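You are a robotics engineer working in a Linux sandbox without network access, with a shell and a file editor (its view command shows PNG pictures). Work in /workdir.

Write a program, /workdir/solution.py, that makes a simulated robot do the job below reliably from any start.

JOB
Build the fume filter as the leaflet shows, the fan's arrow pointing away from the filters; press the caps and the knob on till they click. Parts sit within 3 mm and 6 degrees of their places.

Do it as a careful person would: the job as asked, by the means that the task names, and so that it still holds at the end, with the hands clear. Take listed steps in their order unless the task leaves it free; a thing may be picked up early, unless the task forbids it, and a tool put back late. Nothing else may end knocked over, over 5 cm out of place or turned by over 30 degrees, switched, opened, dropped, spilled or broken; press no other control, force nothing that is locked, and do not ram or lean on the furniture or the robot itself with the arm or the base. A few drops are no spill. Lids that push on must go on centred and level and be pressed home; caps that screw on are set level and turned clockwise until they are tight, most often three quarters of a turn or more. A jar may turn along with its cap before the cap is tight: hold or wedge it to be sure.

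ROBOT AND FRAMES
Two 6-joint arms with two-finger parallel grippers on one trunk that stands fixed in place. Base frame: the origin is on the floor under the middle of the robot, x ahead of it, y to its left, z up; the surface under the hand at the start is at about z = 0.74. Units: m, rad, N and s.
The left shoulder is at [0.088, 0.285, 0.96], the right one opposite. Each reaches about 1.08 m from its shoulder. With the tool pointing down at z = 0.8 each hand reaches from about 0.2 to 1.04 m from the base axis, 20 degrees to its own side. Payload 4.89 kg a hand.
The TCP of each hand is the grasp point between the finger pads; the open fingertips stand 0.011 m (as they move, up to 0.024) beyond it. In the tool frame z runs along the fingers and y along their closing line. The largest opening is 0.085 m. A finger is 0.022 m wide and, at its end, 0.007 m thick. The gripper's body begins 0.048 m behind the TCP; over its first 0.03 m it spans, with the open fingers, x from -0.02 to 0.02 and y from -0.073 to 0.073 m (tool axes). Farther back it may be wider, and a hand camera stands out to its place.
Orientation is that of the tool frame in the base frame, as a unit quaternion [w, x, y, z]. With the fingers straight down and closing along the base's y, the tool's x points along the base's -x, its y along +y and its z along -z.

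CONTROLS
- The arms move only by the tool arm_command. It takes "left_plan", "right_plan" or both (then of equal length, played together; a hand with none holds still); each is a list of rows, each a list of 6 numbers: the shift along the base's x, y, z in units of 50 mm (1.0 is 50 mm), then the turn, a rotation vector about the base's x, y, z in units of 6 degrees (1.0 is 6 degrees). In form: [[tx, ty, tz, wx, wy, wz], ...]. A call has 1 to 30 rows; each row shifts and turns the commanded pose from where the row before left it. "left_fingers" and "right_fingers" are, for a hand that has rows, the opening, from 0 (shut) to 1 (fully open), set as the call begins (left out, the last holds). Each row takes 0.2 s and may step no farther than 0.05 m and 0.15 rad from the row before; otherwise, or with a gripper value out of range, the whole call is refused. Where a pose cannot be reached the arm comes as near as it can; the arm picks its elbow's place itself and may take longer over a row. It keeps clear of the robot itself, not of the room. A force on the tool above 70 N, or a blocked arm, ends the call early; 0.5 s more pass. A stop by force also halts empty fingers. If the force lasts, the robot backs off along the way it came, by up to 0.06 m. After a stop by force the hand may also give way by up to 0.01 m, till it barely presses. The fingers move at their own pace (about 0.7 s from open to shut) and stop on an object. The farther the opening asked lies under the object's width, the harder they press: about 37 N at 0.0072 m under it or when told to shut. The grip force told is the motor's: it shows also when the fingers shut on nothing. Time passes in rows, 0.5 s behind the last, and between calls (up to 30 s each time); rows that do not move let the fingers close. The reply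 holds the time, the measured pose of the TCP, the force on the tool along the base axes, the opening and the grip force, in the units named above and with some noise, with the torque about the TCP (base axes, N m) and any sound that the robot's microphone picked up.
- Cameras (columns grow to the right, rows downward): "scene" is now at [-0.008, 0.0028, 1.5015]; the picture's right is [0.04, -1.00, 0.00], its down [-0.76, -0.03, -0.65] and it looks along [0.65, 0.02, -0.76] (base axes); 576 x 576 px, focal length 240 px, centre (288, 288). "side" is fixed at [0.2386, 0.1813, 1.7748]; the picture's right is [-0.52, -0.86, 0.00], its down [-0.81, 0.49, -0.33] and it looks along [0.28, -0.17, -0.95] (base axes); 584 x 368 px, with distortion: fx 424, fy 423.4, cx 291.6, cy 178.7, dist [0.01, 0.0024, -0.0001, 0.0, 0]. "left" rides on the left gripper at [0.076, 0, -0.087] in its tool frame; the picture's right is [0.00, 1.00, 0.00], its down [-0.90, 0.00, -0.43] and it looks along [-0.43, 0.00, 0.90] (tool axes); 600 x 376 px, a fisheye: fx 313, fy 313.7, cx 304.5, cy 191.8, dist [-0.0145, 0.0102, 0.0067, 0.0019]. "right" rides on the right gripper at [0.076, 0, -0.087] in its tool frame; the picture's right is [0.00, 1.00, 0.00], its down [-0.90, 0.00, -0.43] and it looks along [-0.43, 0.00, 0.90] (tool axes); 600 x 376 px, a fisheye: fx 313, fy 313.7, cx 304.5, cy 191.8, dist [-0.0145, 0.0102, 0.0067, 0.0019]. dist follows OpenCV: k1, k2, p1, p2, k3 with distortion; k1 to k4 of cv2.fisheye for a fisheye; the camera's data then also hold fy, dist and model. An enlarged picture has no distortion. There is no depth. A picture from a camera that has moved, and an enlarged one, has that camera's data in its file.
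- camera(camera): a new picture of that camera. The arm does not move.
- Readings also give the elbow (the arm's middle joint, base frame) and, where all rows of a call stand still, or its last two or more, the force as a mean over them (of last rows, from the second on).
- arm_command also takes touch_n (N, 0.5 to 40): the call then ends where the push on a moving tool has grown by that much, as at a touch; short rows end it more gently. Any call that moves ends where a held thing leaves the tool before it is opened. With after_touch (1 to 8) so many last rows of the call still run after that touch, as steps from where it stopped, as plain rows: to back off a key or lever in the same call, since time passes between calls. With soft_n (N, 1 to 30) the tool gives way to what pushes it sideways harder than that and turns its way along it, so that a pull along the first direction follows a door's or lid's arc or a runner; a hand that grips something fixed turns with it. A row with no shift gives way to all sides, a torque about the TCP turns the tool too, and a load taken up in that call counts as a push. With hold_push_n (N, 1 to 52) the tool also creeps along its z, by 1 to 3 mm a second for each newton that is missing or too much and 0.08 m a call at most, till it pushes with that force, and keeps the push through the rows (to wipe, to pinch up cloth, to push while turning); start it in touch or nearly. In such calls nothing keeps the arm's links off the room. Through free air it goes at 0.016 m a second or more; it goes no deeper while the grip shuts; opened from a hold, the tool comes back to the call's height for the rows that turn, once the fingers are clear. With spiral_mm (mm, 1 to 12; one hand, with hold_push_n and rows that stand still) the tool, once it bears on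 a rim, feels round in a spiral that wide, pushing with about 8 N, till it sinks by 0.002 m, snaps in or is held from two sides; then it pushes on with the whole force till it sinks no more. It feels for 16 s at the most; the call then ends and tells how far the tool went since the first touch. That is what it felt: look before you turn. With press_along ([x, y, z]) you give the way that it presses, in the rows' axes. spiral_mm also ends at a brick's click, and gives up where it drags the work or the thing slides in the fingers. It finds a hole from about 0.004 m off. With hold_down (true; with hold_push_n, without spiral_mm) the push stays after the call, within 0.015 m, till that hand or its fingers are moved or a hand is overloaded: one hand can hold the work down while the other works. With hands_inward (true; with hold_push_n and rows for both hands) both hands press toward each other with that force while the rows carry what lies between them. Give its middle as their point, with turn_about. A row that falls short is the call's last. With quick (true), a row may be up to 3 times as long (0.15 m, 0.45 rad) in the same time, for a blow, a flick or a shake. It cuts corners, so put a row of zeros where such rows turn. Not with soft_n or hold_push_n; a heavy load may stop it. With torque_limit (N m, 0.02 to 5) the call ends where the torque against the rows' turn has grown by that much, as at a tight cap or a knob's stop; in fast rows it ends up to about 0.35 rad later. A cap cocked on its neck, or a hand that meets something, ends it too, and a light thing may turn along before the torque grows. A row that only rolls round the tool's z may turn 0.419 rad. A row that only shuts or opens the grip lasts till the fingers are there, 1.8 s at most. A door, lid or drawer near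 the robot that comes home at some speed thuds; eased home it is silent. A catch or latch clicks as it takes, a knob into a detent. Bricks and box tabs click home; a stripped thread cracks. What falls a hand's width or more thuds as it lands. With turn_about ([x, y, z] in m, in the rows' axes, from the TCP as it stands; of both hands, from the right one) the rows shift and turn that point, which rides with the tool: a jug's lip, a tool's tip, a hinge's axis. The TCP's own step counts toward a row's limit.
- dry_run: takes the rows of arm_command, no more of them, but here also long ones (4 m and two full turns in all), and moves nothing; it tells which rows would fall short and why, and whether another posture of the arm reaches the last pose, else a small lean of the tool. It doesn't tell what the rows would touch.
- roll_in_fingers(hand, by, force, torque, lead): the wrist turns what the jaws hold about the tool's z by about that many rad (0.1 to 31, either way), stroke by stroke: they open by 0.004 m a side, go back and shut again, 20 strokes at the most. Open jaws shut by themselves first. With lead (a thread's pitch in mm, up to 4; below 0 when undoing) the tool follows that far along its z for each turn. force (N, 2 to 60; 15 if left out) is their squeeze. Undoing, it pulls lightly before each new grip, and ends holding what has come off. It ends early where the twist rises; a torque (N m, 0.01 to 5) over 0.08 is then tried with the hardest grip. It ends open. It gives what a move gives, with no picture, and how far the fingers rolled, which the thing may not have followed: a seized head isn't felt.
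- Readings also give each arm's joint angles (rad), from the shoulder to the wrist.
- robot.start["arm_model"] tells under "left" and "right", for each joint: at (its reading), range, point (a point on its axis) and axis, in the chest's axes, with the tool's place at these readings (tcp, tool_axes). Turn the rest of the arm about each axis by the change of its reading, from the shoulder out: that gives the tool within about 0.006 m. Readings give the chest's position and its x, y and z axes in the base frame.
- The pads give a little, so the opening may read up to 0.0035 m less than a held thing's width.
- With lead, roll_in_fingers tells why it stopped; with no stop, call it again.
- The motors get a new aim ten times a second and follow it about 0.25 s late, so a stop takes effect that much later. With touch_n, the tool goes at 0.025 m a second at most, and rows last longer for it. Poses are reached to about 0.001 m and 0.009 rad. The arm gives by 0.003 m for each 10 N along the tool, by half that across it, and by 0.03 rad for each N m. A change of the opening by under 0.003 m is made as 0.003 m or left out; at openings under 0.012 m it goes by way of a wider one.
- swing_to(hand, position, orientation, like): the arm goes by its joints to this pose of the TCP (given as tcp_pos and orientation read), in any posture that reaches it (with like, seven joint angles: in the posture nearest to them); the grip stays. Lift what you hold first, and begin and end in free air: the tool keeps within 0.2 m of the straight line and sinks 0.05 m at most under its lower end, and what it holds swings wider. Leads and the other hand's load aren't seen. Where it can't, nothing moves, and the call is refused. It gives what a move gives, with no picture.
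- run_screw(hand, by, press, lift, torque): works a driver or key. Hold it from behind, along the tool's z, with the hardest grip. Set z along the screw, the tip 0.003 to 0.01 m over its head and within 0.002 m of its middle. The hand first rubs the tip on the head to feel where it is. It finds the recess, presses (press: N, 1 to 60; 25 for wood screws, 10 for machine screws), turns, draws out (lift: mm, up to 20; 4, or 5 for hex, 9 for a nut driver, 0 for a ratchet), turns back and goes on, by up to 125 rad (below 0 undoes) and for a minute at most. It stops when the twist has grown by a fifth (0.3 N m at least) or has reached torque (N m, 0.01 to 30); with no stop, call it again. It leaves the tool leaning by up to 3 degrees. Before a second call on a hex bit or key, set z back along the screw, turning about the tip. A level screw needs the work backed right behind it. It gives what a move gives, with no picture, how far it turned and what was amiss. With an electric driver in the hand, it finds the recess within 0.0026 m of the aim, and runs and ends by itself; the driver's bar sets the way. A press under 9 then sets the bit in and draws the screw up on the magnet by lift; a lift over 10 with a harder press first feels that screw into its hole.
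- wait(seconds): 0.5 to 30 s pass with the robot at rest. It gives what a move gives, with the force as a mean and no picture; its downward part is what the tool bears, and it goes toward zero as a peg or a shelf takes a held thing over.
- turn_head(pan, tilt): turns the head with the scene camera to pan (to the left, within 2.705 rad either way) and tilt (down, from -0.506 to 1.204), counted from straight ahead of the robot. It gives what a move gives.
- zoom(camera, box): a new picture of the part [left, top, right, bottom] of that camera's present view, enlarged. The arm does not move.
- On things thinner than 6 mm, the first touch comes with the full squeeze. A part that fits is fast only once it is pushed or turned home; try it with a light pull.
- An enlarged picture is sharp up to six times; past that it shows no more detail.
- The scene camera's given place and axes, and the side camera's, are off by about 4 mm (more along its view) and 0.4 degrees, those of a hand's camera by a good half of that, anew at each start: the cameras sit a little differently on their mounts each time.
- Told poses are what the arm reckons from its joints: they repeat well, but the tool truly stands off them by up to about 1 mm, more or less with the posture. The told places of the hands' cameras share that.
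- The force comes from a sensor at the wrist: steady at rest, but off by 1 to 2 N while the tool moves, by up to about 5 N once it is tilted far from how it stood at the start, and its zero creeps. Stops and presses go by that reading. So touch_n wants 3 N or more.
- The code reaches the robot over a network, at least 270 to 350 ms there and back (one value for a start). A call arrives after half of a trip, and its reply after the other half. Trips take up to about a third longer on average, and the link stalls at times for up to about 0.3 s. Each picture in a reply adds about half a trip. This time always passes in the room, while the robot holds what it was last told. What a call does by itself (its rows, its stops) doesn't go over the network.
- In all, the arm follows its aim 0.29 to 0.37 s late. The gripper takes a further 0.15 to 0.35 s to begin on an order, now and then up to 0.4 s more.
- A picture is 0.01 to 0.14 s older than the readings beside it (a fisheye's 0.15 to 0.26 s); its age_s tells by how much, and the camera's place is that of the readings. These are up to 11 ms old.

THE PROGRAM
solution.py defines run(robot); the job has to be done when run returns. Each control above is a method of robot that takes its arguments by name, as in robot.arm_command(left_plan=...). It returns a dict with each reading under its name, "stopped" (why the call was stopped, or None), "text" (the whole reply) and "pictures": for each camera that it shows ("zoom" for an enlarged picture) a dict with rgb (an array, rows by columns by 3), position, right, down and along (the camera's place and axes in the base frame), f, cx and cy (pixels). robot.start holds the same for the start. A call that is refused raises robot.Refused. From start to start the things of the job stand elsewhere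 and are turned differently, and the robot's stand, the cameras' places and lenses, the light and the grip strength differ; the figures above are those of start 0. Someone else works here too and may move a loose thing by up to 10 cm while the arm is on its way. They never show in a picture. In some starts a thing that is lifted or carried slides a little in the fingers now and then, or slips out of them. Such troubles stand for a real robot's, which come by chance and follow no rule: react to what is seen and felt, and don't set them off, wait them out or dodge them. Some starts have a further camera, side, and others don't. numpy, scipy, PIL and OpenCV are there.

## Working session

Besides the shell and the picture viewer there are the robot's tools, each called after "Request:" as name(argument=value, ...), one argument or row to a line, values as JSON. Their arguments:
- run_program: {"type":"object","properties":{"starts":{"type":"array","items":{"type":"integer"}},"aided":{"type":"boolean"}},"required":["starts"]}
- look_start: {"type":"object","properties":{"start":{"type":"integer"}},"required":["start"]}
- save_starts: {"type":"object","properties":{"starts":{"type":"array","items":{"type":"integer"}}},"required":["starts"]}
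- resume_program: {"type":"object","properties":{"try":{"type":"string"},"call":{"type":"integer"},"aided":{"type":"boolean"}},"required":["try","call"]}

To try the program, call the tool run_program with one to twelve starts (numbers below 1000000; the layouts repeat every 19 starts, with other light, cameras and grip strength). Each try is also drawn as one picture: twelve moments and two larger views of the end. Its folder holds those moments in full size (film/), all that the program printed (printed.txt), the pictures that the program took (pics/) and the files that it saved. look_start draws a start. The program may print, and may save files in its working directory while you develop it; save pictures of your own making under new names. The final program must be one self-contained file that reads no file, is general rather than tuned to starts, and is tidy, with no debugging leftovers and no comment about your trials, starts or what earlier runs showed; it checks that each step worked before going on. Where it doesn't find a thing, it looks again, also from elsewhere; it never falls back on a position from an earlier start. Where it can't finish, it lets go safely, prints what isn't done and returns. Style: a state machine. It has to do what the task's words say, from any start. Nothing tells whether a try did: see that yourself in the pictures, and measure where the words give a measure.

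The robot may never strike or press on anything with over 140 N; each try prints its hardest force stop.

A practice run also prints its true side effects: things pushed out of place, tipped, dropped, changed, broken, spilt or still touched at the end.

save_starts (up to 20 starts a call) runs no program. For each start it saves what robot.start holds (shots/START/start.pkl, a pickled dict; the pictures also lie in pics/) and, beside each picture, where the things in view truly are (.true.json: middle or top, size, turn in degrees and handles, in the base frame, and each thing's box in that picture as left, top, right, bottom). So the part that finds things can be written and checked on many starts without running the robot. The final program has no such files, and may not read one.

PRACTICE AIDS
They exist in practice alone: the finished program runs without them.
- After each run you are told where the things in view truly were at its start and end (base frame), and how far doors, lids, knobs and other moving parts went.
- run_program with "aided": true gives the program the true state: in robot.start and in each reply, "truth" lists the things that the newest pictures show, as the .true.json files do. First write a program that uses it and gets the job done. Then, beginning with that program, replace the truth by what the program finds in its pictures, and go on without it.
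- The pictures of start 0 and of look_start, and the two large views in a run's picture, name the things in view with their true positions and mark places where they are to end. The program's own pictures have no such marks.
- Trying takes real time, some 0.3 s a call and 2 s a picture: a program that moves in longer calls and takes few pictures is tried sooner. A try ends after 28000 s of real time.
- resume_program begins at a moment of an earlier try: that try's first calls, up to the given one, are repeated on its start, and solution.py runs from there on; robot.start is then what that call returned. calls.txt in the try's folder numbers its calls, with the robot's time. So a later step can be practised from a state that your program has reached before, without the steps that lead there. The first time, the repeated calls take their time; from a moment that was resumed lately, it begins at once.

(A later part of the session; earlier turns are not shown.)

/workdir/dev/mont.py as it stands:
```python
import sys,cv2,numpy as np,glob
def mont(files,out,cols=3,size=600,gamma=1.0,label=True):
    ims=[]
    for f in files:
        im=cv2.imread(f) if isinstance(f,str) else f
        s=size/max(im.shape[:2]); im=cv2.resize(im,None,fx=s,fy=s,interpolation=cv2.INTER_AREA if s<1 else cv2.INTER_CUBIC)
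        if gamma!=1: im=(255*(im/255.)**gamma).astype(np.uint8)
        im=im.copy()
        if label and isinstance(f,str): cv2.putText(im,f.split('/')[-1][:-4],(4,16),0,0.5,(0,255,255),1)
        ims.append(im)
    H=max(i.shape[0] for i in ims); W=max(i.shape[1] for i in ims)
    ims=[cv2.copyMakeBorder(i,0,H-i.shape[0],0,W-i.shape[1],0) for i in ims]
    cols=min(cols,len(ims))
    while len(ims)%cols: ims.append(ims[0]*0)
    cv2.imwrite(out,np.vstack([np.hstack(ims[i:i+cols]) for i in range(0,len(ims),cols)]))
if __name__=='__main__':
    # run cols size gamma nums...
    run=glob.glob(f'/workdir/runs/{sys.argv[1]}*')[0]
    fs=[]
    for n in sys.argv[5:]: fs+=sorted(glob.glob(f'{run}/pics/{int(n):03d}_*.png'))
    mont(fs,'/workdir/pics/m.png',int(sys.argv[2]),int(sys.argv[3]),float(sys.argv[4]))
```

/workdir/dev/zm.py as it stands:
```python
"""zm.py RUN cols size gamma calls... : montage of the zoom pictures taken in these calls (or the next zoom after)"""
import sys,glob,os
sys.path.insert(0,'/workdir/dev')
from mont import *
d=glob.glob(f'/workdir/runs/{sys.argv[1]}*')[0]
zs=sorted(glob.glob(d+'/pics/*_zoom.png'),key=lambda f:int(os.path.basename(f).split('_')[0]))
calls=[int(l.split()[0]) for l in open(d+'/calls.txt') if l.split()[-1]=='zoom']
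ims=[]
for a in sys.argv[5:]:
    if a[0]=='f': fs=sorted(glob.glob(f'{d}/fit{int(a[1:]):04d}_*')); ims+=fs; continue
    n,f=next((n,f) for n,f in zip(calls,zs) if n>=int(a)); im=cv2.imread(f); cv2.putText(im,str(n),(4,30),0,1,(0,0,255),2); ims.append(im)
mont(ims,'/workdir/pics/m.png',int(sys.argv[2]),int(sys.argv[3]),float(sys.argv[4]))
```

Request:
run_program(
  starts=[217,218,219,220,221,222,223,224,225,226,227,228],
)

```text
start 217: the program ran to its end; ended at 1338 s after 582 calls; force stops 0; side effects: none; picture: runs/032_start217/film.png
truly, at the start (base frame, m): filter base middle [0.683, 0.015, 0.794], turned -94.0 degrees; slotted post middle [0.693, -0.187, 0.79], turned -102.0 degrees; slotted post middle [0.689, -0.246, 0.79], turned -95.0 degrees; slotted post middle [0.686, -0.306, 0.79], turned -88.0 degrees; slotted post middle [0.682, -0.366, 0.79], turned -81.0 degrees; side window middle [0.745, -0.28, 0.789], turned -3.0 degrees; end grille middle [0.618, 0.237, 0.789], turned -86.0 degrees; side window middle [0.795, -0.283, 0.789], turned -3.0 degrees; end grille middle [0.74, 0.44, 0.789], turned -86.0 degrees; dust screen middle [0.614, 0.296, 0.789], turned -86.0 degrees; pleated filter middle [0.807, 0.342, 0.789], turned -41.0 degrees; carbon cassette middle [0.605, 0.436, 0.789], turned -86.0 degrees; carbon cassette middle [0.75, 0.275, 0.789], turned -86.0 degrees; filter fan middle [0.521, 0.363, 0.789], turned -37.0 degrees; filter lid middle [0.556, -0.353, 0.763], turned 73.0 degrees; rod cap middle [0.697, 0.398, 0.756], turned 147.0 degrees
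truly, at the end (base frame, m): filter base middle [0.683, 0.015, 0.794], turned -94.0 degrees; slotted post middle [0.649, -0.083, 0.793], turned -93.0 degrees; slotted post middle [0.749, -0.09, 0.793], turned -94.0 degrees; slotted post middle [0.762, 0.11, 0.793], turned -93.0 degrees; slotted post middle [0.662, 0.116, 0.793], turned -94.0 degrees; side window middle [0.756, 0.01, 0.792], turned -4.0 degrees; end grille middle [0.712, 0.113, 0.792], turned -94.0 degrees; side window middle [0.655, 0.017, 0.792], turned -3.0 degrees; end grille middle [0.7, -0.086, 0.792], turned -93.0 degrees; dust screen middle [0.709, 0.085, 0.792], turned -93.0 degrees; pleated filter middle [0.708, 0.053, 0.792], turned -93.0 degrees; carbon cassette middle [0.704, -0.014, 0.792], turned -93.0 degrees; carbon cassette middle [0.705, 0.018, 0.792], turned -94.0 degrees; filter fan middle [0.701, -0.05, 0.792], turned -94.0 degrees; filter lid middle [0.705, 0.014, 0.848], turned 86.0 degrees; rod cap middle [0.761, 0.11, 0.847], turned 130.0 degrees
The fume filter is built.
end t=1337 calls=582 pics=149 cpu=118

start 218: the program ran to its end; ended at 1884 s after 790 calls; force stops 0; side effects: none; picture: runs/032_start218/film.png
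truly, at the start (base frame, m): filter base middle [0.632, -0.07, 0.794], turned -90.0 degrees; slotted post middle [0.64, -0.271, 0.79], turned -103.0 degrees; slotted post middle [0.636, -0.331, 0.79], turned -96.0 degrees; slotted post middle [0.633, -0.391, 0.79], turned -89.0 degrees; slotted post middle [0.629, -0.45, 0.79], turned -82.0 degrees; side window middle [0.692, -0.364, 0.789], turned -4.0 degrees; end grille middle [0.565, 0.138, 0.789], turned -91.0 degrees; side window middle [0.742, -0.367, 0.789], turned -4.0 degrees; end grille middle [0.705, 0.329, 0.789], turned -91.0 degrees; dust screen middle [0.567, 0.198, 0.789], turned -91.0 degrees; pleated filter middle [0.703, 0.249, 0.789], turned -91.0 degrees; carbon cassette middle [0.57, 0.338, 0.789], turned -91.0 degrees; carbon cassette middle [0.701, 0.164, 0.789], turned -91.0 degrees; filter fan middle [0.569, 0.268, 0.789], turned 89.0 degrees; filter lid middle [0.525, -0.354, 0.763], turned -94.0 degrees; rod cap middle [0.48, 0.345, 0.756], turned -91.0 degrees
truly, at the end (base frame, m): filter base middle [0.635, -0.072, 0.794], turned -88.0 degrees; slotted post middle [0.61, -0.173, 0.793], turned -88.0 degrees; slotted post middle [0.709, -0.169, 0.793], turned -85.0 degrees; slotted post middle [0.703, 0.03, 0.793], turned -86.0 degrees; slotted post middle [0.603, 0.027, 0.793], turned -88.0 degrees; side window middle [0.707, -0.07, 0.792], turned -178.0 degrees; end grille middle [0.66, -0.171, 0.792], turned -88.0 degrees; side window middle [0.607, -0.074, 0.792], turned -178.0 degrees; end grille middle [0.653, 0.028, 0.792], turned -88.0 degrees; dust screen middle [0.654, 0.0, 0.792], turned -88.0 degrees; pleated filter middle [0.655, -0.032, 0.792], turned -88.0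 degrees; carbon cassette middle [0.657, -0.067, 0.792], turned -88.0 degrees; carbon cassette middle [0.658, -0.099, 0.792], turned -88.0 degrees; filter fan middle [0.659, -0.135, 0.792], turned -88.0 degrees; filter lid middle [0.657, -0.071, 0.848], turned 92.0 degrees; rod cap middle [0.703, 0.03, 0.847], turned -134.0 degrees
The fume filter is built.
end t=1884 calls=790 pics=194 cpu=166

start 219: the program ran to its end; ended at 1429 s after 619 calls; force stops 0; side effects: none; picture: runs/032_start219/film.png
truly, at the start (base frame, m): filter base middle [0.683, 0.046, 0.794], turned -89.0 degrees; slotted post middle [0.691, -0.188, 0.79], turned -98.0 degrees; slotted post middle [0.692, -0.248, 0.79], turned -91.0 degrees; slotted post middle [0.693, -0.308, 0.79], turned -84.0 degrees; slotted post middle [0.695, -0.368, 0.79], turned -77.0 degrees; side window middle [0.751, -0.277, 0.789], turned 1.0 degrees; end grille middle [0.61, 0.225, 0.789], turned -90.0 degrees; side window middle [0.801, -0.275, 0.789], turned 1.0 degrees; end grille middle [0.745, 0.42, 0.789], turned -90.0 degrees; dust screen middle [0.61, 0.285, 0.789], turned -90.0 degrees; pleated filter middle [0.835, 0.368, 0.786], turned -109.0 degrees; carbon cassette middle [0.61, 0.425, 0.789], turned -90.0 degrees; carbon cassette middle [0.745, 0.255, 0.789], turned -90.0 degrees; filter fan middle [0.61, 0.355, 0.789], turned 90.0 degrees; filter lid middle [0.583, -0.28, 0.763], turned -89.0 degrees; rod cap middle [0.54, 0.367, 0.756], turned -171.0 degrees
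truly, at the end (base frame, m): filter base middle [0.683, 0.046, 0.794], turned -90.0 degrees; slotted post middle [0.656, -0.054, 0.793], turned -89.0 degrees; slotted post middle [0.756, -0.053, 0.793], turned -89.0 degrees; slotted post middle [0.754, 0.147, 0.793], turned -89.0 degrees; slotted post middle [0.654, 0.146, 0.793], turned -89.0 degrees; side window middle [0.755, 0.046, 0.792], turned -180.0 degrees; end grille middle [0.706, -0.054, 0.792], turned -90.0 degrees; side window middle [0.655, 0.046, 0.792], turned -179.0 degrees; end grille middle [0.704, 0.146, 0.792], turned -89.0 degrees; dust screen middle [0.705, 0.118, 0.792], turned -90.0 degrees; pleated filter middle [0.704, 0.086, 0.792], turned -90.0 degrees; carbon cassette middle [0.705, 0.019, 0.792], turned -90.0 degrees; carbon cassette middle [0.705, 0.051, 0.792], turned -89.0 degrees; filter fan middle [0.705, -0.017, 0.792], turned -90.0 degrees; filter lid middle [0.705, 0.047, 0.848], turned 90.0 degrees; rod cap middle [0.754, 0.147, 0.847], turned 158.0 degrees
The fume filter is built.
end t=1428 calls=619 pics=149 cpu=110

start 220: the program ran to its end; ended at 1445 s after 613 calls; force stops 0; side effects: none; picture: runs/032_start220/film.png
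truly, at the start (base frame, m): filter base middle [0.629, 0.027, 0.794], turned 85.0 degrees; slotted post middle [0.648, -0.181, 0.79], turned -100.0 degrees; slotted post middle [0.647, -0.241, 0.79], turned -93.0 degrees; slotted post middle [0.645, -0.301, 0.79], turned -86.0 degrees; slotted post middle [0.644, -0.361, 0.79], turned -79.0 degrees; side window middle [0.704, -0.273, 0.789], turned -1.0 degrees; end grille middle [0.56, 0.225, 0.789], turned -90.0 degrees; side window middle [0.754, -0.274, 0.789], turned -1.0 degrees; end grille middle [0.695, 0.42, 0.789], turned -90.0 degrees; dust screen middle [0.56, 0.285, 0.789], turned -90.0 degrees; pleated filter middle [0.759, 0.356, 0.789], turned -116.0 degrees; carbon cassette middle [0.56, 0.425, 0.789], turned -90.0 degrees; carbon cassette middle [0.695, 0.255, 0.789], turned -90.0 degrees; filter fan middle [0.56, 0.355, 0.789], turned 90.0 degrees; filter lid middle [0.536, -0.269, 0.763], turned -91.0 degrees; rod cap middle [0.483, 0.363, 0.756], turned 165.0 degrees
truly, at the end (base frame, m): filter base middle [0.63, 0.027, 0.794], turned 85.0 degrees; slotted post middle [0.549, -0.066, 0.793], turned -95.0 degrees; slotted post middle [0.649, -0.075, 0.793], turned -96.0 degrees; slotted post middle [0.667, 0.124, 0.793], turned -95.0 degrees; slotted post middle [0.567, 0.133, 0.793], turned -95.0 degrees; side window middle [0.658, 0.024, 0.792], turned -5.0 degrees; end grille middle [0.618, 0.129, 0.792], turned -95.0 degrees; side window middle [0.558, 0.034, 0.792], turned -5.0 degrees; end grille middle [0.6, -0.071, 0.792], turned -95.0 degrees; dust screen middle [0.601, -0.042, 0.792], turned -95.0 degrees; pleated filter middle [0.604, -0.01, 0.792], turned -95.0 degrees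; carbon cassette middle [0.608, 0.024, 0.792], turned -95.0 degrees; carbon cassette middle [0.611, 0.056, 0.792], turned -95.0 degrees; filter fan middle [0.614, 0.093, 0.792], turned 85.0 degrees; filter lid middle [0.608, 0.029, 0.848], turned -95.0 degrees; rod cap middle [0.649, -0.075, 0.847], turned -171.0 degrees
The fume filter is built.
end t=1444 calls=613 pics=156 cpu=123

start 221: the program ran to its end; ended at 3120 s after 955 calls; force stops 0; side effects: none; picture: runs/032_start221/film.png
truly, at the start (base frame, m): filter base middle [0.627, 0.047, 0.794], turned -90.0 degrees; slotted post middle [0.627, -0.165, 0.79], turned -99.0 degrees; slotted post middle [0.627, -0.225, 0.79], turned -92.0 degrees; slotted post middle [0.627, -0.285, 0.79], turned -85.0 degrees; slotted post middle [0.627, -0.345, 0.79], turned -78.0 degrees; side window middle [0.685, -0.255, 0.789], turned 0.0 degrees; end grille middle [0.56, 0.225, 0.789], turned -90.0 degrees; side window middle [0.735, -0.255, 0.789], turned 0.0 degrees; end grille middle [0.695, 0.42, 0.789], turned -90.0 degrees; dust screen middle [0.56, 0.285, 0.789], turned -90.0 degrees; pleated filter middle [0.455, 0.358, 0.789], turned -2.0 degrees; carbon cassette middle [0.56, 0.425, 0.789], turned -90.0 degrees; carbon cassette middle [0.695, 0.255, 0.789], turned -90.0 degrees; filter fan middle [0.56, 0.355, 0.789], turned 90.0 degrees; filter lid middle [0.508, -0.371, 0.763], turned 105.0 degrees; rod cap middle [0.466, 0.458, 0.756], turned 141.0 degrees
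truly, at the end (base frame, m): filter base middle [0.628, 0.048, 0.794], turned -90.0 degrees; slotted post middle [0.6, -0.052, 0.793], turned -94.0 degrees; slotted post middle [0.601, 0.147, 0.793], turned -176.0 degrees; slotted post middle [0.7, -0.053, 0.793], turned -90.0 degrees; slotted post middle [0.701, 0.147, 0.793], turned -90.0 degrees; side window middle [0.462, 0.046, 0.752], turned 180.0 degrees; end grille middle [0.65, -0.052, 0.792], turned -90.0 degrees; side window middle [0.7, 0.047, 0.792], turned 0.0 degrees; end grille middle [0.65, 0.147, 0.792], turned -90.0 degrees; dust screen middle [0.651, 0.111, 0.792], turned -90.0 degrees; pleated filter middle [0.651, 0.087, 0.792], turned -90.0 degrees; carbon cassette middle [0.651, 0.02, 0.792], turned -90.0 degrees; carbon cassette middle [0.65, 0.052, 0.792], turned -90.0 degrees; filter fan middle [0.65, -0.016, 0.792], turned -90.0 degrees; filter lid middle [0.508, -0.371, 0.763], turned 105.0 degrees; rod cap middle [0.466, 0.458, 0.756], turned 141.0 degrees
Stopped: no headway with the dust screen.
Not done: dust screen, side window, lid, cap, cap, cap, cap, knob
end t=3120 calls=955 pics=194 cpu=803

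start 222: the program ran to its end; ended at 1460 s after 608 calls; force stops 0; side effects: none; picture: runs/032_start222/film.png
truly, at the start (base frame, m): filter base middle [0.675, -0.043, 0.794], turned -93.0 degrees; slotted post middle [0.634, -0.235, 0.79], turned -99.0 degrees; slotted post middle [0.634, -0.295, 0.79], turned -92.0 degrees; slotted post middle [0.635, -0.355, 0.79], turned -85.0 degrees; slotted post middle [0.635, -0.415, 0.79], turned -78.0 degrees; side window middle [0.693, -0.324, 0.789], turned 0.0 degrees; end grille middle [0.56, 0.175, 0.789], turned -90.0 degrees; side window middle [0.743, -0.324, 0.789], turned 0.0 degrees; end grille middle [0.695, 0.37, 0.789], turned -90.0 degrees; dust screen middle [0.56, 0.235, 0.789], turned -90.0 degrees; pleated filter middle [0.764, 0.326, 0.789], turned 88.0 degrees; carbon cassette middle [0.56, 0.375, 0.789], turned -90.0 degrees; carbon cassette middle [0.695, 0.205, 0.789], turned -90.0 degrees; filter fan middle [0.56, 0.305, 0.789], turned 90.0 degrees; filter lid middle [0.49, -0.342, 0.763], turned 103.0 degrees; rod cap middle [0.557, 0.263, 0.756], turned -166.0 degrees
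truly, at the end (base frame, m): filter base middle [0.675, -0.043, 0.794], turned -93.0 degrees; slotted post middle [0.653, 0.058, 0.793], turned -93.0 degrees; slotted post middle [0.753, 0.052, 0.793], turned -93.0 degrees; slotted post middle [0.741, -0.147, 0.793], turned -93.0 degrees; slotted post middle [0.642, -0.142, 0.793], turned -95.0 degrees; side window middle [0.747, -0.047, 0.792], turned 177.0 degrees; end grille middle [0.703, 0.055, 0.792], turned -93.0 degrees; side window middle [0.647, -0.042, 0.792], turned 177.0 degrees; end grille middle [0.692, -0.144, 0.792], turned -93.0 degrees; dust screen middle [0.701, 0.027, 0.792], turned -94.0 degrees; pleated filter middle [0.699, -0.005, 0.792], turned 86.0 degrees; carbon cassette middle [0.695, -0.072, 0.792], turned -93.0 degrees; carbon cassette middle [0.697, -0.041, 0.792], turned -93.0 degrees; filter fan middle [0.694, -0.109, 0.792], turned -93.0 degrees; filter lid middle [0.697, -0.044, 0.848], turned -93.0 degrees; rod cap middle [0.653, 0.058, 0.847], turned -95.0 degrees
The fume filter is built.
end t=1460 calls=608 pics=148 cpu=121

start 223: the program ran to its end; ended at 1435 s after 612 calls; force stops 0; side effects: none; picture: runs/032_start223/film.png
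truly, at the start (base frame, m): filter base middle [0.771, -0.072, 0.794], turned 97.0 degrees; slotted post middle [0.749, -0.287, 0.79], turned -104.0 degrees; slotted post middle [0.744, -0.347, 0.79], turned -97.0 degrees; slotted post middle [0.739, -0.407, 0.79], turned -90.0 degrees; slotted post middle [0.734, -0.467, 0.79], turned -83.0 degrees; side window middle [0.799, -0.382, 0.789], turned -5.0 degrees; end grille middle [0.66, 0.125, 0.789], turned -90.0 degrees; side window middle [0.849, -0.386, 0.789], turned -5.0 degrees; end grille middle [0.795, 0.32, 0.789], turned -90.0 degrees; dust screen middle [0.66, 0.185, 0.789], turned -90.0 degrees; pleated filter middle [0.795, 0.24, 0.789], turned -90.0 degrees; carbon cassette middle [0.66, 0.325, 0.789], turned -90.0 degrees; carbon cassette middle [0.795, 0.155, 0.789], turned -90.0 degrees; filter fan middle [0.66, 0.255, 0.789], turned 90.0 degrees; filter lid middle [0.631, -0.368, 0.763], turned -95.0 degrees; rod cap middle [0.727, 0.257, 0.756], turned -27.0 degrees
truly, at the end (base frame, m): filter base middle [0.772, -0.072, 0.794], turned 97.0 degrees; slotted post middle [0.713, -0.18, 0.793], turned -84.0 degrees; slotted post middle [0.812, -0.167, 0.793], turned -83.0 degrees; slotted post middle [0.787, 0.031, 0.793], turned -83.0 degrees; slotted post middle [0.688, 0.019, 0.793], turned -83.0 degrees; side window middle [0.8, -0.068, 0.792], turned -173.0 degrees; end grille middle [0.762, -0.173, 0.792], turned -83.0 degrees; side window middle [0.701, -0.08, 0.792], turned -173.0 degrees; end grille middle [0.739, 0.025, 0.792], turned -83.0 degrees; dust screen middle [0.758, -0.145, 0.792], turned -83.0 degrees; pleated filter middle [0.755, -0.113, 0.792], turned -83.0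 degrees; carbon cassette middle [0.75, -0.079, 0.792], turned -83.0 degrees; carbon cassette middle [0.746, -0.047, 0.792], turned -83.0 degrees; filter fan middle [0.742, -0.011, 0.792], turned 97.0 degrees; filter lid middle [0.75, -0.074, 0.848], turned 97.0 degrees; rod cap middle [0.787, 0.031, 0.847], turned -49.0 degrees
The fume filter is built.
end t=1435 calls=612 pics=148 cpu=103

start 224: the program ran to its end; ended at 1562 s after 657 calls; force stops 0; side effects: none; picture: runs/032_start224/film.png
truly, at the start (base frame, m): filter base middle [0.698, 0.094, 0.794], turned -97.0 degrees; slotted post middle [0.649, -0.13, 0.79], turned -101.0 degrees; slotted post middle [0.646, -0.19, 0.79], turned -94.0 degrees; slotted post middle [0.644, -0.25, 0.79], turned -87.0 degrees; slotted post middle [0.641, -0.31, 0.79], turned -80.0 degrees; side window middle [0.703, -0.223, 0.789], turned -2.0 degrees; end grille middle [0.56, 0.275, 0.789], turned -90.0 degrees; side window middle [0.753, -0.225, 0.789], turned -2.0 degrees; end grille middle [0.695, 0.47, 0.789], turned -90.0 degrees; dust screen middle [0.56, 0.335, 0.789], turned -90.0 degrees; pleated filter middle [0.695, 0.39, 0.789], turned -90.0 degrees; carbon cassette middle [0.56, 0.475, 0.789], turned -90.0 degrees; carbon cassette middle [0.695, 0.305, 0.789], turned -90.0 degrees; filter fan middle [0.56, 0.405, 0.789], turned 90.0 degrees; filter lid middle [0.516, -0.303, 0.763], turned -104.0 degrees; rod cap middle [0.64, 0.504, 0.756], turned 169.0 degrees
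truly, at the end (base frame, m): filter base middle [0.699, 0.095, 0.794], turned -97.0 degrees; slotted post middle [0.783, 0.185, 0.793], turned -97.0 degrees; slotted post middle [0.659, -0.001, 0.793], turned -98.0 degrees; slotted post middle [0.758, -0.014, 0.793], turned -97.0 degrees; slotted post middle [0.684, 0.197, 0.793], turned -7.0 degrees; side window middle [0.771, 0.085, 0.792], turned -7.0 degrees; end grille middle [0.733, 0.19, 0.792], turned -97.0 degrees; side window middle [0.671, 0.098, 0.792], turned -7.0 degrees; end grille middle [0.708, -0.008, 0.792], turned -97.0 degrees; dust screen middle [0.729, 0.162, 0.792], turned -97.0 degrees; pleated filter middle [0.726, 0.131, 0.792], turned -97.0 degrees; carbon cassette middle [0.717, 0.064, 0.792], turned -97.0 degrees; carbon cassette middle [0.721, 0.096, 0.792], turned -97.0 degrees; filter fan middle [0.713, 0.028, 0.792], turned -97.0 degrees; filter lid middle [0.721, 0.092, 0.848], turned -97.0 degrees; rod cap middle [0.758, -0.014, 0.847], turned 131.0 degrees
The fume filter is built.
end t=1562 calls=657 pics=159 cpu=130

start 225: the program ran to its end; ended at 1650 s after 670 calls; force stops 0; side effects: none; picture: runs/032_start225/film.png
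truly, at the start (base frame, m): filter base middle [0.7, 0.014, 0.794], turned 7.0 degrees; slotted post middle [0.687, -0.173, 0.79], turned -92.0 degrees; slotted post middle [0.694, -0.233, 0.79], turned -85.0 degrees; slotted post middle [0.701, -0.292, 0.79], turned -78.0 degrees; slotted post middle [0.708, -0.352, 0.79], turned -71.0 degrees; side window middle [0.755, -0.256, 0.789], turned 7.0 degrees; end grille middle [0.61, 0.225, 0.789], turned -90.0 degrees; side window middle [0.805, -0.25, 0.789], turned 7.0 degrees; end grille middle [0.745, 0.42, 0.789], turned -90.0 degrees; dust screen middle [0.61, 0.285, 0.789], turned -90.0 degrees; pleated filter middle [0.826, 0.36, 0.788], turned 60.0 degrees; carbon cassette middle [0.61, 0.425, 0.789], turned -90.0 degrees; carbon cassette middle [0.745, 0.255, 0.789], turned -90.0 degrees; filter fan middle [0.61, 0.355, 0.789], turned 90.0 degrees; filter lid middle [0.588, -0.275, 0.763], turned -83.0 degrees; rod cap middle [0.531, 0.346, 0.756], turned -134.0 degrees
truly, at the end (base frame, m): filter base middle [0.7, 0.014, 0.794], turned 8.0 degrees; slotted post middle [0.605, -0.027, 0.793], turned -83.0 degrees; slotted post middle [0.803, -0.001, 0.793], turned -83.0 degrees; slotted post middle [0.79, 0.099, 0.793], turned -82.0 degrees; slotted post middle [0.592, 0.072, 0.793], turned -82.0 degrees; side window middle [0.704, -0.014, 0.792], turned 98.0 degrees; end grille middle [0.797, 0.049, 0.792], turned -173.0 degrees; side window middle [0.691, 0.085, 0.792], turned 97.0 degrees; end grille middle [0.599, 0.022, 0.792], turned -173.0 degrees; dust screen middle [0.627, 0.026, 0.792], turned 8.0 degrees; pleated filter middle [0.659, 0.03, 0.792], turned 7.0 degrees; carbon cassette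 middle [0.725, 0.039, 0.792], turned -172.0 degrees; carbon cassette middle [0.693, 0.035, 0.792], turned -172.0 degrees; filter fan middle [0.761, 0.045, 0.792], turned 7.0 degrees; filter lid middle [0.698, 0.036, 0.848], turned 8.0 degrees; rod cap middle [0.605, -0.027, 0.848], turned 174.0 degrees
The fume filter is built.
end t=1649 calls=670 pics=160 cpu=152

start 226: the program ran to its end; ended at 1811 s after 703 calls; force stops 0; side effects: none; picture: runs/032_start226/film.png
truly, at the start (base frame, m): filter base middle [0.729, 0.047, 0.794], turned -21.0 degrees; slotted post middle [0.745, -0.161, 0.79], turned -100.0 degrees; slotted post middle [0.744, -0.221, 0.79], turned -93.0 degrees; slotted post middle [0.742, -0.281, 0.79], turned -86.0 degrees; slotted post middle [0.741, -0.341, 0.79], turned -79.0 degrees; side window middle [0.801, -0.252, 0.789], turned -1.0 degrees; end grille middle [0.66, 0.225, 0.789], turned -90.0 degrees; side window middle [0.851, -0.254, 0.789], turned -1.0 degrees; end grille middle [0.795, 0.42, 0.789], turned -90.0 degrees; dust screen middle [0.66, 0.285, 0.789], turned -90.0 degrees; pleated filter middle [0.922, 0.447, 0.751], turned -54.0 degrees; carbon cassette middle [0.66, 0.425, 0.789], turned -90.0 degrees; carbon cassette middle [0.795, 0.255, 0.789], turned -90.0 degrees; filter fan middle [0.66, 0.355, 0.789], turned 90.0 degrees; filter lid middle [0.619, -0.321, 0.763], turned -108.0 degrees; rod cap middle [0.57, 0.43, 0.756], turned -90.0 degrees
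truly, at the end (base frame, m): filter base middle [0.729, 0.046, 0.794], turned -21.0 degrees; slotted post middle [0.848, 0.077, 0.793], turned -111.0 degrees; slotted post middle [0.662, 0.15, 0.793], turned -22.0 degrees; slotted post middle [0.812, -0.016, 0.793], turned -111.0 degrees; slotted post middle [0.626, 0.056, 0.793], turned -21.0 degrees; side window middle [0.755, 0.114, 0.792], turned -111.0 degrees; end grille middle [0.83, 0.031, 0.792], turned -21.0 degrees; side window middle [0.719, 0.02, 0.792], turned -111.0 degrees; end grille middle [0.643, 0.102, 0.792], turned -21.0 degrees; dust screen middle [0.67, 0.093, 0.792], turned -21.0 degrees; pleated filter middle [0.7, 0.08, 0.792], turned -21.0 degrees; carbon cassette middle [0.762, 0.057, 0.792], turned -21.0 degrees; carbon cassette middle [0.733, 0.068, 0.792], turned -21.0 degrees; filter fan middle [0.797, 0.044, 0.792], turned -21.0 degrees; filter lid middle [0.737, 0.067, 0.848], turned 159.0 degrees; rod cap middle [0.848, 0.077, 0.847], turned -127.0 degrees
Stopped: not found.
Not done: cap, knob
end t=1811 calls=703 pics=192 cpu=181

start 227: the program ran to its end; ended at 1781 s after 736 calls; force stops 0; side effects: none; picture: runs/032_start227/film.png
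truly, at the start (base frame, m): filter base middle [0.791, 0.099, 0.794], turned -88.0 degrees; slotted post middle [0.81, -0.13, 0.79], turned -106.0 degrees; slotted post middle [0.803, -0.189, 0.79], turned -99.0 degrees; slotted post middle [0.796, -0.249, 0.79], turned -92.0 degrees; slotted post middle [0.788, -0.308, 0.79], turned -85.0 degrees; side window middle [0.857, -0.226, 0.789], turned -7.0 degrees; end grille middle [0.71, 0.275, 0.789], turned -90.0 degrees; side window middle [0.906, -0.232, 0.789], turned -7.0 degrees; end grille middle [0.845, 0.47, 0.789], turned -90.0 degrees; dust screen middle [0.71, 0.335, 0.789], turned -90.0 degrees; pleated filter middle [0.812, 0.418, 0.789], turned -62.0 degrees; carbon cassette middle [0.71, 0.475, 0.789], turned -90.0 degrees; carbon cassette middle [0.845, 0.305, 0.789], turned -90.0 degrees; filter fan middle [0.71, 0.405, 0.789], turned 90.0 degrees; filter lid middle [0.667, -0.265, 0.763], turned -112.0 degrees; rod cap middle [0.612, 0.505, 0.756], turned 12.0 degrees
truly, at the end (base frame, m): filter base middle [0.791, 0.099, 0.794], turned -88.0 degrees; slotted post middle [0.86, 0.201, 0.793], turned -88.0 degrees; slotted post middle [0.76, 0.197, 0.793], turned -88.0 degrees; slotted post middle [0.866, 0.001, 0.793], turned -88.0 degrees; slotted post middle [0.766, -0.003, 0.793], turned -87.0 degrees; side window middle [0.762, 0.098, 0.792], turned 2.0 degrees; end grille middle [0.817, -0.001, 0.792], turned -88.0 degrees; side window middle [0.863, 0.102, 0.792], turned 2.0 degrees; end grille middle [0.811, 0.199, 0.792], turned -88.0 degrees; dust screen middle [0.811, 0.171, 0.792], turned -88.0 degrees; pleated filter middle [0.811, 0.138, 0.792], turned -88.0 degrees;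 carbon cassette middle [0.814, 0.072, 0.792], turned -88.0 degrees; carbon cassette middle [0.813, 0.104, 0.792], turned -88.0 degrees; filter fan middle [0.816, 0.035, 0.792], turned -88.0 degrees; filter lid middle [0.812, 0.099, 0.848], turned -88.0 degrees; rod cap middle [0.76, 0.198, 0.847], turned 85.0 degrees
The fume filter is built.
end t=1781 calls=736 pics=176 cpu=148

start 228: the program ran to its end; ended at 1370 s after 611 calls; force stops 0; side effects: none; picture: runs/032_start228/film.png
truly, at the start (base frame, m): filter base middle [0.601, 0.023, 0.794], turned -87.0 degrees; slotted post middle [0.577, -0.182, 0.79], turned -98.0 degrees; slotted post middle [0.577, -0.242, 0.79], turned -91.0 degrees; slotted post middle [0.578, -0.302, 0.79], turned -84.0 degrees; slotted post middle [0.579, -0.362, 0.79], turned -77.0 degrees; side window middle [0.636, -0.271, 0.789], turned 1.0 degrees; end grille middle [0.51, 0.232, 0.789], turned -91.0 degrees; side window middle [0.686, -0.271, 0.789], turned 1.0 degrees; end grille middle [0.646, 0.425, 0.789], turned -91.0 degrees; dust screen middle [0.51, 0.292, 0.789], turned -91.0 degrees; pleated filter middle [0.765, 0.355, 0.751], turned 23.0 degrees; carbon cassette middle [0.512, 0.431, 0.789], turned -91.0 degrees; carbon cassette middle [0.645, 0.26, 0.789], turned -91.0 degrees; filter fan middle [0.511, 0.361, 0.789], turned 89.0 degrees; filter lid middle [0.468, -0.273, 0.763], turned -89.0 degrees; rod cap middle [0.58, 0.328, 0.756], turned 14.0 degrees
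truly, at the end (base frame, m): filter base middle [0.601, 0.023, 0.794], turned -87.0 degrees; slotted post middle [0.577, -0.078, 0.793], turned -87.0 degrees; slotted post middle [0.678, -0.073, 0.793], turned -88.0 degrees; slotted post middle [0.668, 0.127, 0.793], turned -87.0 degrees; slotted post middle [0.568, 0.121, 0.793], turned -88.0 degrees; side window middle [0.572, 0.021, 0.792], turned 3.0 degrees; end grille middle [0.628, -0.076, 0.792], turned -87.0 degrees; side window middle [0.673, 0.026, 0.792], turned 3.0 degrees; end grille middle [0.618, 0.124, 0.792], turned -87.0 degrees; dust screen middle [0.619, 0.095, 0.792], turned -87.0 degrees; pleated filter middle [0.621, 0.064, 0.792], turned 93.0 degrees; carbon cassette middle [0.624, -0.004, 0.792], turned -87.0 degrees; carbon cassette middle [0.622, 0.028, 0.792], turned -87.0 degrees; filter fan middle [0.626, -0.04, 0.792], turned -87.0 degrees; filter lid middle [0.623, 0.024, 0.848], turned -87.0 degrees; rod cap middle [0.678, -0.073, 0.847], turned -14.0 degrees
The fume filter is built.
end t=1370 calls=611 pics=151 cpu=122
```

```bash
cd /workdir && python3 dev/sum.py 032 | cut -c1-420
```

```text
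032_start217 19 built #581 1332s cpu118 snaps 5
   2 post #100: a.84 r0 INJ RECOVER#120height 37.0 at [663. 116. 829. -0. -0. 86.] c.80
   14 cap #410: a.93 a.18 l0 snap h-0.1 c.77
   15 cap #437: a.88 a.18 l0 skip h1.4 c.74 PRESS#462 skip snap c.73
   16 cap #469: a.00 a.19 l10 skip MISS 23.1 snap h1.4 c.77
   17 cap #506: a.89 a.18 l0 SEARCH#515 a.90 a.18 l0 skip h-0.0 c.73 PRESS#548 snap c.73
   18 knob #556: a.93 a.15 l10 snap h0.1 c.64
032_start218 19 built #789 1879s cpu166 snaps 5
   0 post #0: a.84 r0 INJ RECOVER#68height 93.5 at [ 705. -169. 886. -0. -0. 90.] c.76
   5 filter #181: a.90 l0 slid(0.39>0.63 x4 z-4 r-2) slid(0.63>0.89 x-0 z15 r0) h-0.4 c.97
   7 cassette #226: a.94 l0 slid(0.63>0.90 x-0 z6 r0) h0.0 c.96
   9 grille #276: a.90 l0 slid(0.40>0.55 x-1 z2 r8) MISS 96.1 slid(0.37>0.48 x-6 z0 r5) slid(0.44>0.52 x-3 z-1 r-5) MISS 97.4 slid(0.50>0.62 x-8 z-0 r-8) MISS 97.6 MISS 97.3 PUT_BACK#350 SEARCH#358 a.90 l0 h6.1 c.99
   10 grille #392: a.49 SEARCH#394 a.84 l0 h7.7 c.99
   11 window #428: a.81 r0 INJ RECOVER#439height 123.5 at [ 691. -194. 916. 0. 0. 103.] SEARCH#442 a.81 r4 h20.3 c.80
   13 lid #514: a.95 r0 thud RECOVER#525height 42.0 at [ 529. -308. 890. -0. 0. -63.] SEARCH#528 a.96 r0 slid(0.30>0.88 x-0 z6 r0) h-0.0 c.95
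   14 cap #560: a.92 a.18 l0 snap h-1.0 c.74
   15 cap #586: a.94 a.19 l0 slid(0.43>0.53 x-2 z1 r2) skip h0.6 c.77 PRESS#611 snap c.79
   16 cap #619: a.88 a.17 l0 slid(0.37>0.66 x-3 z2 r1) skip h-0.6 c.75 PRESS#646 snap c.72
   17 cap #654: a.91 a.15 l45> slid(0.28>0.60 x1 z4 r-0) a.05 a.72 l45> slid(0.53>0.61 x2 z2 r6) slid(0.61>0.69 x-3 z3 r-0) RECOVER#682height -72.4 at [465. -73. 775. 0. 0. 150.] SEARCH#685 a.94 a.19 l0 slid(0.36>0.65 x-2 z1 r1) snap h0.3 c.76
   18 knob #719: a.73 a.03 l20> a.86 a.17 r45> a.92 a.14 r10 skip MISS 25.0 snap h0.6 c.65
032_start219 19 built #618 1423s cpu110 snaps 5
   6 cassette #207: a.93 l0 INJ RECOVER#223height 20.5 at [ 706. 51. 812. 0. 0. 90.] c.95
   7 cassette #230: a.95 l0 INJ slid(0.56>0.95 x-0 z8 r-0) h-0.1 c.94
   11 window #347: a.83 r0 INJ RECOVER#371height 59.4 at [ 755. 46. 852. -0. -0. -180.] c.82
   14 cap #439: a.91 a.19 l0 snap h-0.5 c.76
   15 cap #464: a.81 a.16 l0 INJ RECOVER#480height 19.8 at [755. 147. 867. -0. -0. -14.] c.67 PRESS#487 snap c.69
   16 cap #495: a.87 a.17 l0 skip h-0.2 c.71 PRESS#523 snap c.68
   17 cap #531: a.88 a.18 l0 snap skip h0.9 c.72
   18 knob #554: a.10 a.17 l10 skip h1.6 c.72 PRESS#576 skip c.76 PRESS#583 skip c.74 a.87 a.14 r10 snap h-0.1 c.75
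032_start220 19 built #612 1439s cpu123 snaps 5
   7 cassette #230: a.93 l0 slid(0.65>0.92 x0 z5 r0) h0.1 c.98
   9 grille #276: a.92 l0 slid(0.82>0.88 x0 z4 r0) h0.6 c.99
   13 lid #389: a.97 r0 slid(0.39>0.88 x0 z6 r0) h-0.3 c.95
   14 cap #414: a.83 a.16 l0 thud RECOVER#423height 35.0 at [658. 158. 882. 0. 0. -16.] SEARCH#426 a.95 a.18 l0 snap h0.3 c.77
   15 cap #459: a.91 a.19 l0 snap h0.0 c.73
   16 cap #487: a.89 a.16 l0 snap h0.1 c.75
   17 cap #510: a.95 a.18 l0 skip h1.8 c.78 PRESS#533 skip c.78 PRESS#540 skip c.78 a.90 a.22 r0 snap h0.4 c.75
   18 knob #574: a.06 a.21 l10 INJ skip slid(0.25>0.71 x3 z5 r-2) MISS 23.7 slid(0.57>0.71 x-4 z5 r2) snap h0.2 c.61
032_start221 11 built #955 3120s cpu803 snaps 0
   1 post #71: a.82 r0 thud RECOVER#80height 123.8 at [720. 147. 916. 0. -0. 90.] SEARCH#83 a.82 r0 h-0.1 c.77
   3 post #143: a.05 r28H HAND_OVER#150 h0.7 c.83
   6 cassette #233: a.93 l0 INJ slid(0.61>0.91 x1 z8 r-0) h-0.6 c.95
   7 cassette #268: a.96 l0 slid(0.56>0.92 x0 z7 r0) h-0.5 c.93
   8 fan #292: a.95 l0 RECOVER#300height 123.0 at [560. 351. 915. 0. -0. 88.] SEARCH#303 a.95 l44> a.86 r45> a.91 r0 h-0.1 c.92
   11 screen #507: a.93 r48>(side) RECOVER#520height -32.3 at [461. 47. 759. 89. -52. 92.] SEARCH#523 a.13 r8>(side) a.13 l8>(side) a.03 r8>(side) a.04 r7>(side) a.66 l2>(side) a.65 l2>(side) a.61 r1>(side) a.63 r1>(side) a.59 r10>(side) a.64 r12>(side) a.60 l1>(side) a.90 l6>(side) SEARCH#713 a.08 r0DRAG(side) SHOVE#726 SEARCH#728 a.08 r8>(side) RECOVER#745height -21.4 at [460. 46. 770. -47. -81. -47.] SEARCH#748 a.
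   12 window #477: SEARCH#477 SEARCH#484 a.90 r4H SEARCH#501
032_start222 19 built #607 1454s cpu121 snaps 5
   1 post #73: a.82 r0 INJ RECOVER#92height 56.9 at [ 741. -147. 850. 0. 0. 87.] c.76
   9 grille #274: a.92 l0 INJ RECOVER#285height 123.3 at [709. 210. 915. -0. -0. 88.] SEARCH#288 a.91 l0 h0.2 c.99
   10 grille #322: a.90 l15H HAND_OVER#329 h-0.0 c.99
   14 cap #451: a.83 a.16 l0 skip h1.0 c.70 PRESS#477 skip snap c.71
   15 cap #484: a.88 a.17 l10 snap h1.1 c.72
   16 cap #508: a.90 a.17 l0 skip h2.0 c.75 HIGH0.83 PRESS#533 snap c.76
   17 cap #541: a.89 a.18 l0 skip h1.1 c.71 PRESS#567 snap c.68
   18 knob #575: a.00 a.14 l10 slid(0.36>0.50 x1 z0 r-8) INJ RECOVER#591height 22.0 at [ 602. -114. 792. -0. 0. -3.] c.63 PRESS#598 snap c.62
032_start223 19 built #611 1427s cpu103 snaps 5
   7 cassette #230: a.94 l0 INJ RECOVER#246height 21.0 at [747. -47. 813. -0. 0. 97.] c.99
   14 cap #428: a.88 a.17 r10 skip h1.4 c.78 PRESS#453 skip c.77 PRESS#460 skip c.78 a.83 a.19 r0 snap h-0.5 c.70
   15 cap #492: a.88 a.17 l0 snap h0.7 c.72
   16 cap #521: a.95 a.18 l10 skip h1.4 c.81 PRESS#545 snap c.81
   17 cap #553: a.94 a.19 l0 skip h2.3 c.74 HIGH0.81 PRESS#576 snap c.77
   18 knob #584: a.98 a.17 l0 snap h-0.2 c.60
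032_start224 19 built #656 1557s cpu130 snaps 5
   0 post #0: a.83 l0 RECOVER#52height 37.1 at [ 647. -131. 830. -0. 0. 79.] SEARCH#55 a.84 l0 h-0.2 c.79
   2 post #118: a.78 r10 RECOVER#126height 123.2 at [ 640. -310. 916. -0. -0. 100.] SEARCH#129 a.83 r10 h0.1 c.81
   5 filter #214: a.89 l0 slid(0.66>0.93 x0 z5 r-0) h-0.1 c.97
   7 cassette #265: a.95 l0 INJ slid(0.42>0.96 x-0 z16 r-0) h-0.5 c.96
   8 fan #291: a.95 l10 slid(0.77>0.93 x-4 z-0 r0) h-0.2 c.94
   13 lid #441: a.97 r0 INJ RECOVER#455height 39.1 at [611. 105. 887. -0. -0. -97.] SEARCH#458 a.95 r12 h-0.6 c.94
   14 cap #493: a.95 a.19 l0 skip h1.3 snap c.79
   15 cap #517: a.85 a.17 l0 SEARCH#528 a.85 a.17 l0 skip h0.7 c.73 PRESS#560 snap c.67
   16 cap #568: a.96 a.19 l0 INJ skip h1.7 snap c.76 HIGH0.83
   17 cap #597: a.90 a.18 l0 skip h0.1 c.69 PRESS#620 snap c.70
   18 knob #628: a.89 a.13 l10 snap h0.3 c.61
032_start225 19 built #669 1643s cpu152 snaps 5
   4 screen #153: a.95 l0 INJ RECOVER#164height 123.8 at [627. 29. 915. 178. 23. -1.] c.42 SEARCH#171 a.82 l26H HAND_OVER#186 slid(0.42>0.63 x-0 z20 r-1) h-0.1 c.93
   7 cassette #264: a.95 l0 h-0.9 c.90 HIGH0.98
   8 fan #288: a.96 l0 INJ RECOVER#298height 122.7 at [751. 53. 915. -0. 0. 14.] SEARCH#301 a.95 l3 h-0.2 c.93
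   14 cap #472: a.80 a.16 l0 snap h-0.7 c.63
   15 cap #498: a.94 a.18 l0 skip h1.0 c.76 PRESS#522 snap c.74
   16 cap #530: a.92 a.19 l0 skip h1.0 snap c.74
   17 cap #562: a.84 a.14 l45> a.06 a.72 l0> a.02 a.16 l45> a.90 a.17 l10 snap h0.9 c.73
   18 knob #630: a.82 a.17 l10 SEARCH#639 a.85 a.17 l10 snap h-0.7 c.54
032_start226 17 built #702 1805s cpu181 snaps 3
   3 post #129: a.83 r0 INJ RECOVER#150height 99.1 at [ 625. 56. 892. 0. 0. 159.] c.81
   5 filter #183: a.98 l10H HAND_OVER#190 INJ slid(0.54>0.95 x3 z9 r-0) h-0.2 c.96
   9 grille #295: a.89 l0 INJ RECOVER#305height 122.9 at [694. 191. 915. -0. 0. 104.] SEARCH#308 a.90 l0 h0.1 c.99
   11 window #366: a.93 r0 INJ RECOVER#391height 85.8 at [755. 114. 878. -0. 0. 69.] c.85
   14 cap #459: a.95 a.19 l0 snap h-0.5 c.77
   15 cap #485: a.84 a.17 l0 skip h0.2 c.69 PRESS#508 snap c.69
   16 cap #516: a.90 a.18 l45> thud RECOVER#524height 34.9 at [621. 194. 882. -3. 5. 50.] SEARCH#527 a.84 a.16 l0 snap h-0.4 c.69
   17 cap #563: a.05 a.71 l0> slid(0.18>0.65 x-3 z-2 r0) a.03 a.16 l45> thud, thud RECOVER#586height 42.3 at [546. 116. 889. 9. 1. -7.] SEARCH#589 SEARCH#595 SEARCH#601 SEARCH#608 SEARCH#615 SEARCH#621 SEARCH#628 SEARCH#635 SEARCH#641 a.00 a.01 SEARCH#651 SEARCH#658 SEARCH#665 a.12 a.20 SEARCH#673 SEARCH#679 SEARCH#686 SEARCH#693 a.01 a.00
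032_start227 19 built #735 1775s cpu148 snaps 5
   2 post #101: a.82 r0 INJ RECOVER#122height 88.2 at [768. -3. 881. 0. 0. 92.] c.80
   6 cassette #209: a.92 l0 INJ slid(0.57>0.95 x-1 z10 r0) h-0.4 c.95
   11 window #343: a.78 r28 INJ RECOVER#354height 143.4 at [ 851. -165. 936. -164. -38. 20.] SEARCH#357 a.03 r29H HAND_OVER#370 h21.3 c.78
   12 window #410: a.47 SEARCH#413 a.14 r14H HAND_OVER#426 h20.4 c.81
   13 lid #459: a.41 SEARCH#462 a.97 r10 h-0.8 c.96
   14 cap #490: a.94 a.19 l10 skip h1.5 c.76 PRESS#515 snap c.77
   15 cap #523: a.87 a.17 l0 INJ RECOVER#536height 38.2 at [859. 200. 885. -0. -0. 167.] c.69 PRESS#543 snap c.70
   16 cap #551: a.85 a.18 l0 INJ skip h2.4 c.67 PRESS#582 skip snap c.67
   17 cap #589: a.00 a.00 SEARCH#591 a.92 a.74 l45> a.90 a.16 l45> SEARCH#620 a.90 a.13 r45> a.83 a.16 l0 skip h2.2 c.70 PRESS#670 skip c.70 PRESS#677 skip c.69 a.86 a.19 l0 snap h-0.5 c.72
   18 knob #709: a.85 a.14 l10 snap h0.1 c.59
032_start228 19 built #610 1364s cpu122 snaps 5
   0 post #0: a.84 r0 INJ RECOVER#63height 107.9 at [679. -73. 900. -0. -0. 93.] c.76
   3 post #122: a.82 r0 h-0.4 c.59 HIGH0.83
   5 filter #174: a.98 l20H HAND_OVER#181 h-0.1 c.96
   12 window #376: a.88 r3 slid(0.38>0.58 x2 z-1 r-3) slid(0.58>0.70 x4 z0 r-3) INJ RECOVER#399height 88.3 at [ 574. 22. 881. -0. 1. -177.] c.89
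   14 cap #432: a.95 a.18 l0 skip h1.1 c.77 PRESS#458 snap c.72
   15 cap #466: a.93 a.18 l0 slid(0.32>0.51 x-1 z-4 r0) INJ snap h7.7 c.79
   16 cap #496: a.74 a.16 l10 slid(0.46>0.72 x-3 z2 r1) snap h-3.2 c.67
   17 cap #522: a.96 a.21 l20 skip MISS 23.1 snap h-0.2 c.73
   18 knob #567: a.12 a.16 l10 skip MISS 24.6 snap h0.4 c.71
```

```bash
cd /workdir; awk '/^approach \[11 side/{f=1} f' runs/032_start221/log.txt | grep -vE "fit#|^    #|settled" | cut -c1-250 | head -48
```

```text
approach [11 side window] #425 1078s cpu 140 right cost 0.3 final True tilt 0 of side window way [0.014, 0.304] at [ 685. -256.  790.    0.   -0.  180.]
grip [11 side window] #427 1086s cpu 140 
carry [11 side window] #430 1092s cpu 140 
align [11 side window] #433 1095s cpu 140 
    INJECT align 4
    after inject o 0.0
recover [11 side window] #436 1095s cpu 140 height 102.7 at [661.  47. 895.  -0.  -0. 179.]
search [11 side window] #439 1108s cpu 140 
   stock [ 661.   47.  895.] new:  gone: [] moved: []
choose [11 side window] #446 1126s cpu 149 
inspect [11 side window] #447 1140s cpu 149 
    merit=0.81
approach [11 side window] #449 1146s cpu 150 right cost 0.3 final True tilt 0 of side window way [-0.037, 0.303] at [ 735. -256.  790.   -0.    0.  180.]
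grip [11 side window] #452 1156s cpu 150 
carry [11 side window] #455 1162s cpu 150 
align [11 side window] #458 1166s cpu 150 
insert [11 side window] #466 1181s cpu 151 height 93.6
release [11 side window] #469 1190s cpu 151 height 21.0
check [11 side window] #472 1195s cpu 151 
choose [12 side window] #477 1202s cpu 151 
search [12 side window] #477 1202s cpu 151 
   stock [ 630. -263.  740.] new:  gone: [] moved: []
choose [12 side window] #484 1220s cpu 159 
search [12 side window] #484 1220s cpu 159 
   stock [ 600.   47.  740.] new: side window 0.77 [612, 47, 836, -2, -88, -2] | cap 0.75 [578, 317, 755, -7, 0, 0] gone: [] moved: [('cap', [-1, 1, 0, -4, 0, 0]), ('knob', [0, 0, -1, -5, -1, 0])]
choose [12 side window] #491 1246s cpu 170 
inspect [12 side window] #492 1264s cpu 171 
    merit=0.90
approach [12 side window] #494 1268s cpu 173 right cost 6.8 final Hand tilt 4 of side window way [-0.142, -0.03] at [615.  46. 836.  -2. -86.  -2.]
grip [12 side window] #496 1275s cpu 173 
search [12 side window] #501 1285s cpu 173 
   stock [ 615.   46.  836.] new: dust screen 0.79 [652, 113, 793, 7, -4, 90] | side window 0.86 [571, 39, 791, 3, 43, -7] gone: [] moved: []
choose [11 dust screen] #507 1299s cpu 185 
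inspect [11 dust screen] #507 1299s cpu 198 
    merit=0.93
approach [11 dust screen] #509 1329s cpu 199 right cost 7.1 final False tilt 48 of side window way [-0.111, 0.007] at [571.  39. 791.  63.  -4. 161.]
grip [11 dust screen] #513 1342s cpu 199 
set_down [11 dust screen] #516 1348s cpu 199 
recover [11 dust screen] #520 1359s cpu 199 height -32.3 at [461.  47. 759.  89. -52.  92.]
search [11 dust screen] #523 1366s cpu 199 
   stock [ 461.   47.  759.] new: side window 0.89 [461, 64, 751, -52, -84, -60] gone: [] moved: [('knob', [0, 0, 1, 5, 1, 0])]
choose [11 dust screen] #530 1384s cpu 201 
inspect [11 dust screen] #531 1404s cpu 215 
    merit=1.13
approach [11 dust screen] #533 1408s cpu 216 right cost 3.1 final False tilt 8 of side window way [-0.002, -0.017] at [462.  63. 751.  78. -64.  90.]
grip [11 dust screen] #537 1424s cpu 216 
set_down [11 dust screen] #540 1430s cpu 216 
choose [11 dust screen] #547 1445s cpu 216 
```

```bash
cd /workdir && awk '/^approach \[12 side/{f=1} f' runs/032_start221/log.txt | cut -c1-200 | head -14; python3 dev/zm.py 032_start221 3 500 0.8 441 443 445 494 505 532
```

```text
approach [12 side window] #494 1268s cpu 173 right cost 6.8 final Hand tilt 4 of side window way [-0.142, -0.03] at [615.  46. 836.  -2. -86.  -2.]
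    #495 1272s r 7r fingers=1.0 [ 616.2   12.2  882. ] F [-1.1  1.2 -0.2] o 85.2  
    settled 0 [ 0.23  0.08 -0.09] [ 0.24  0.1  -0.2 ]
    #496 1275s r 10r touch_n=5 [ 614.3   12.2  847.4] F [-1.5  0.8 -0.4] o 85.2  
grip [12 side window] #496 1275s cpu 173 
    #497 1278s r 5r fingers=0.0 [ 618.8   12.3  857. ] F [ 2.3 -0.8  8.7] o 0.0 stopped in row 4 (right hand): the held thing left the tool; the commanded pose is now the measured one 
    #498 1279s r 1r  [ 618.3   12.2  857.1] F [ 2.  -0.6  8.8] o 0.0  
    #499 1282s r 5r fingers=1.0 [ 618.1   12.2  856.7] F [-0.2  0.7 -0.7] o 85.2  
    #500 1283s r 1r  [ 618.1   12.3  856.7] F [-0.3  0.9 -1.1] o 85.2  
    #501 1285s r 2r  [ 619.6   12.2  892.7] F [-1.1 -0.1 -0.9] o 85.2  
search [12 side window] #501 1285s cpu 173 
    #502 1291s r 25r fingers=1.0 [  543.8   125.2  1043.8] F [-0.7 -0.2 -1.8] o 85.2  
    #504 1295s r 14r fingers=1.0 [  655.3    46.6  1024.7] F [-2.3  0.1 -1.1] o 85.2  
    #506 1299s r 14r fingers=1.0 [ 542.5  -30.7 1043.4] F [ 0.   0.5 -0.6] o 85.2  
```

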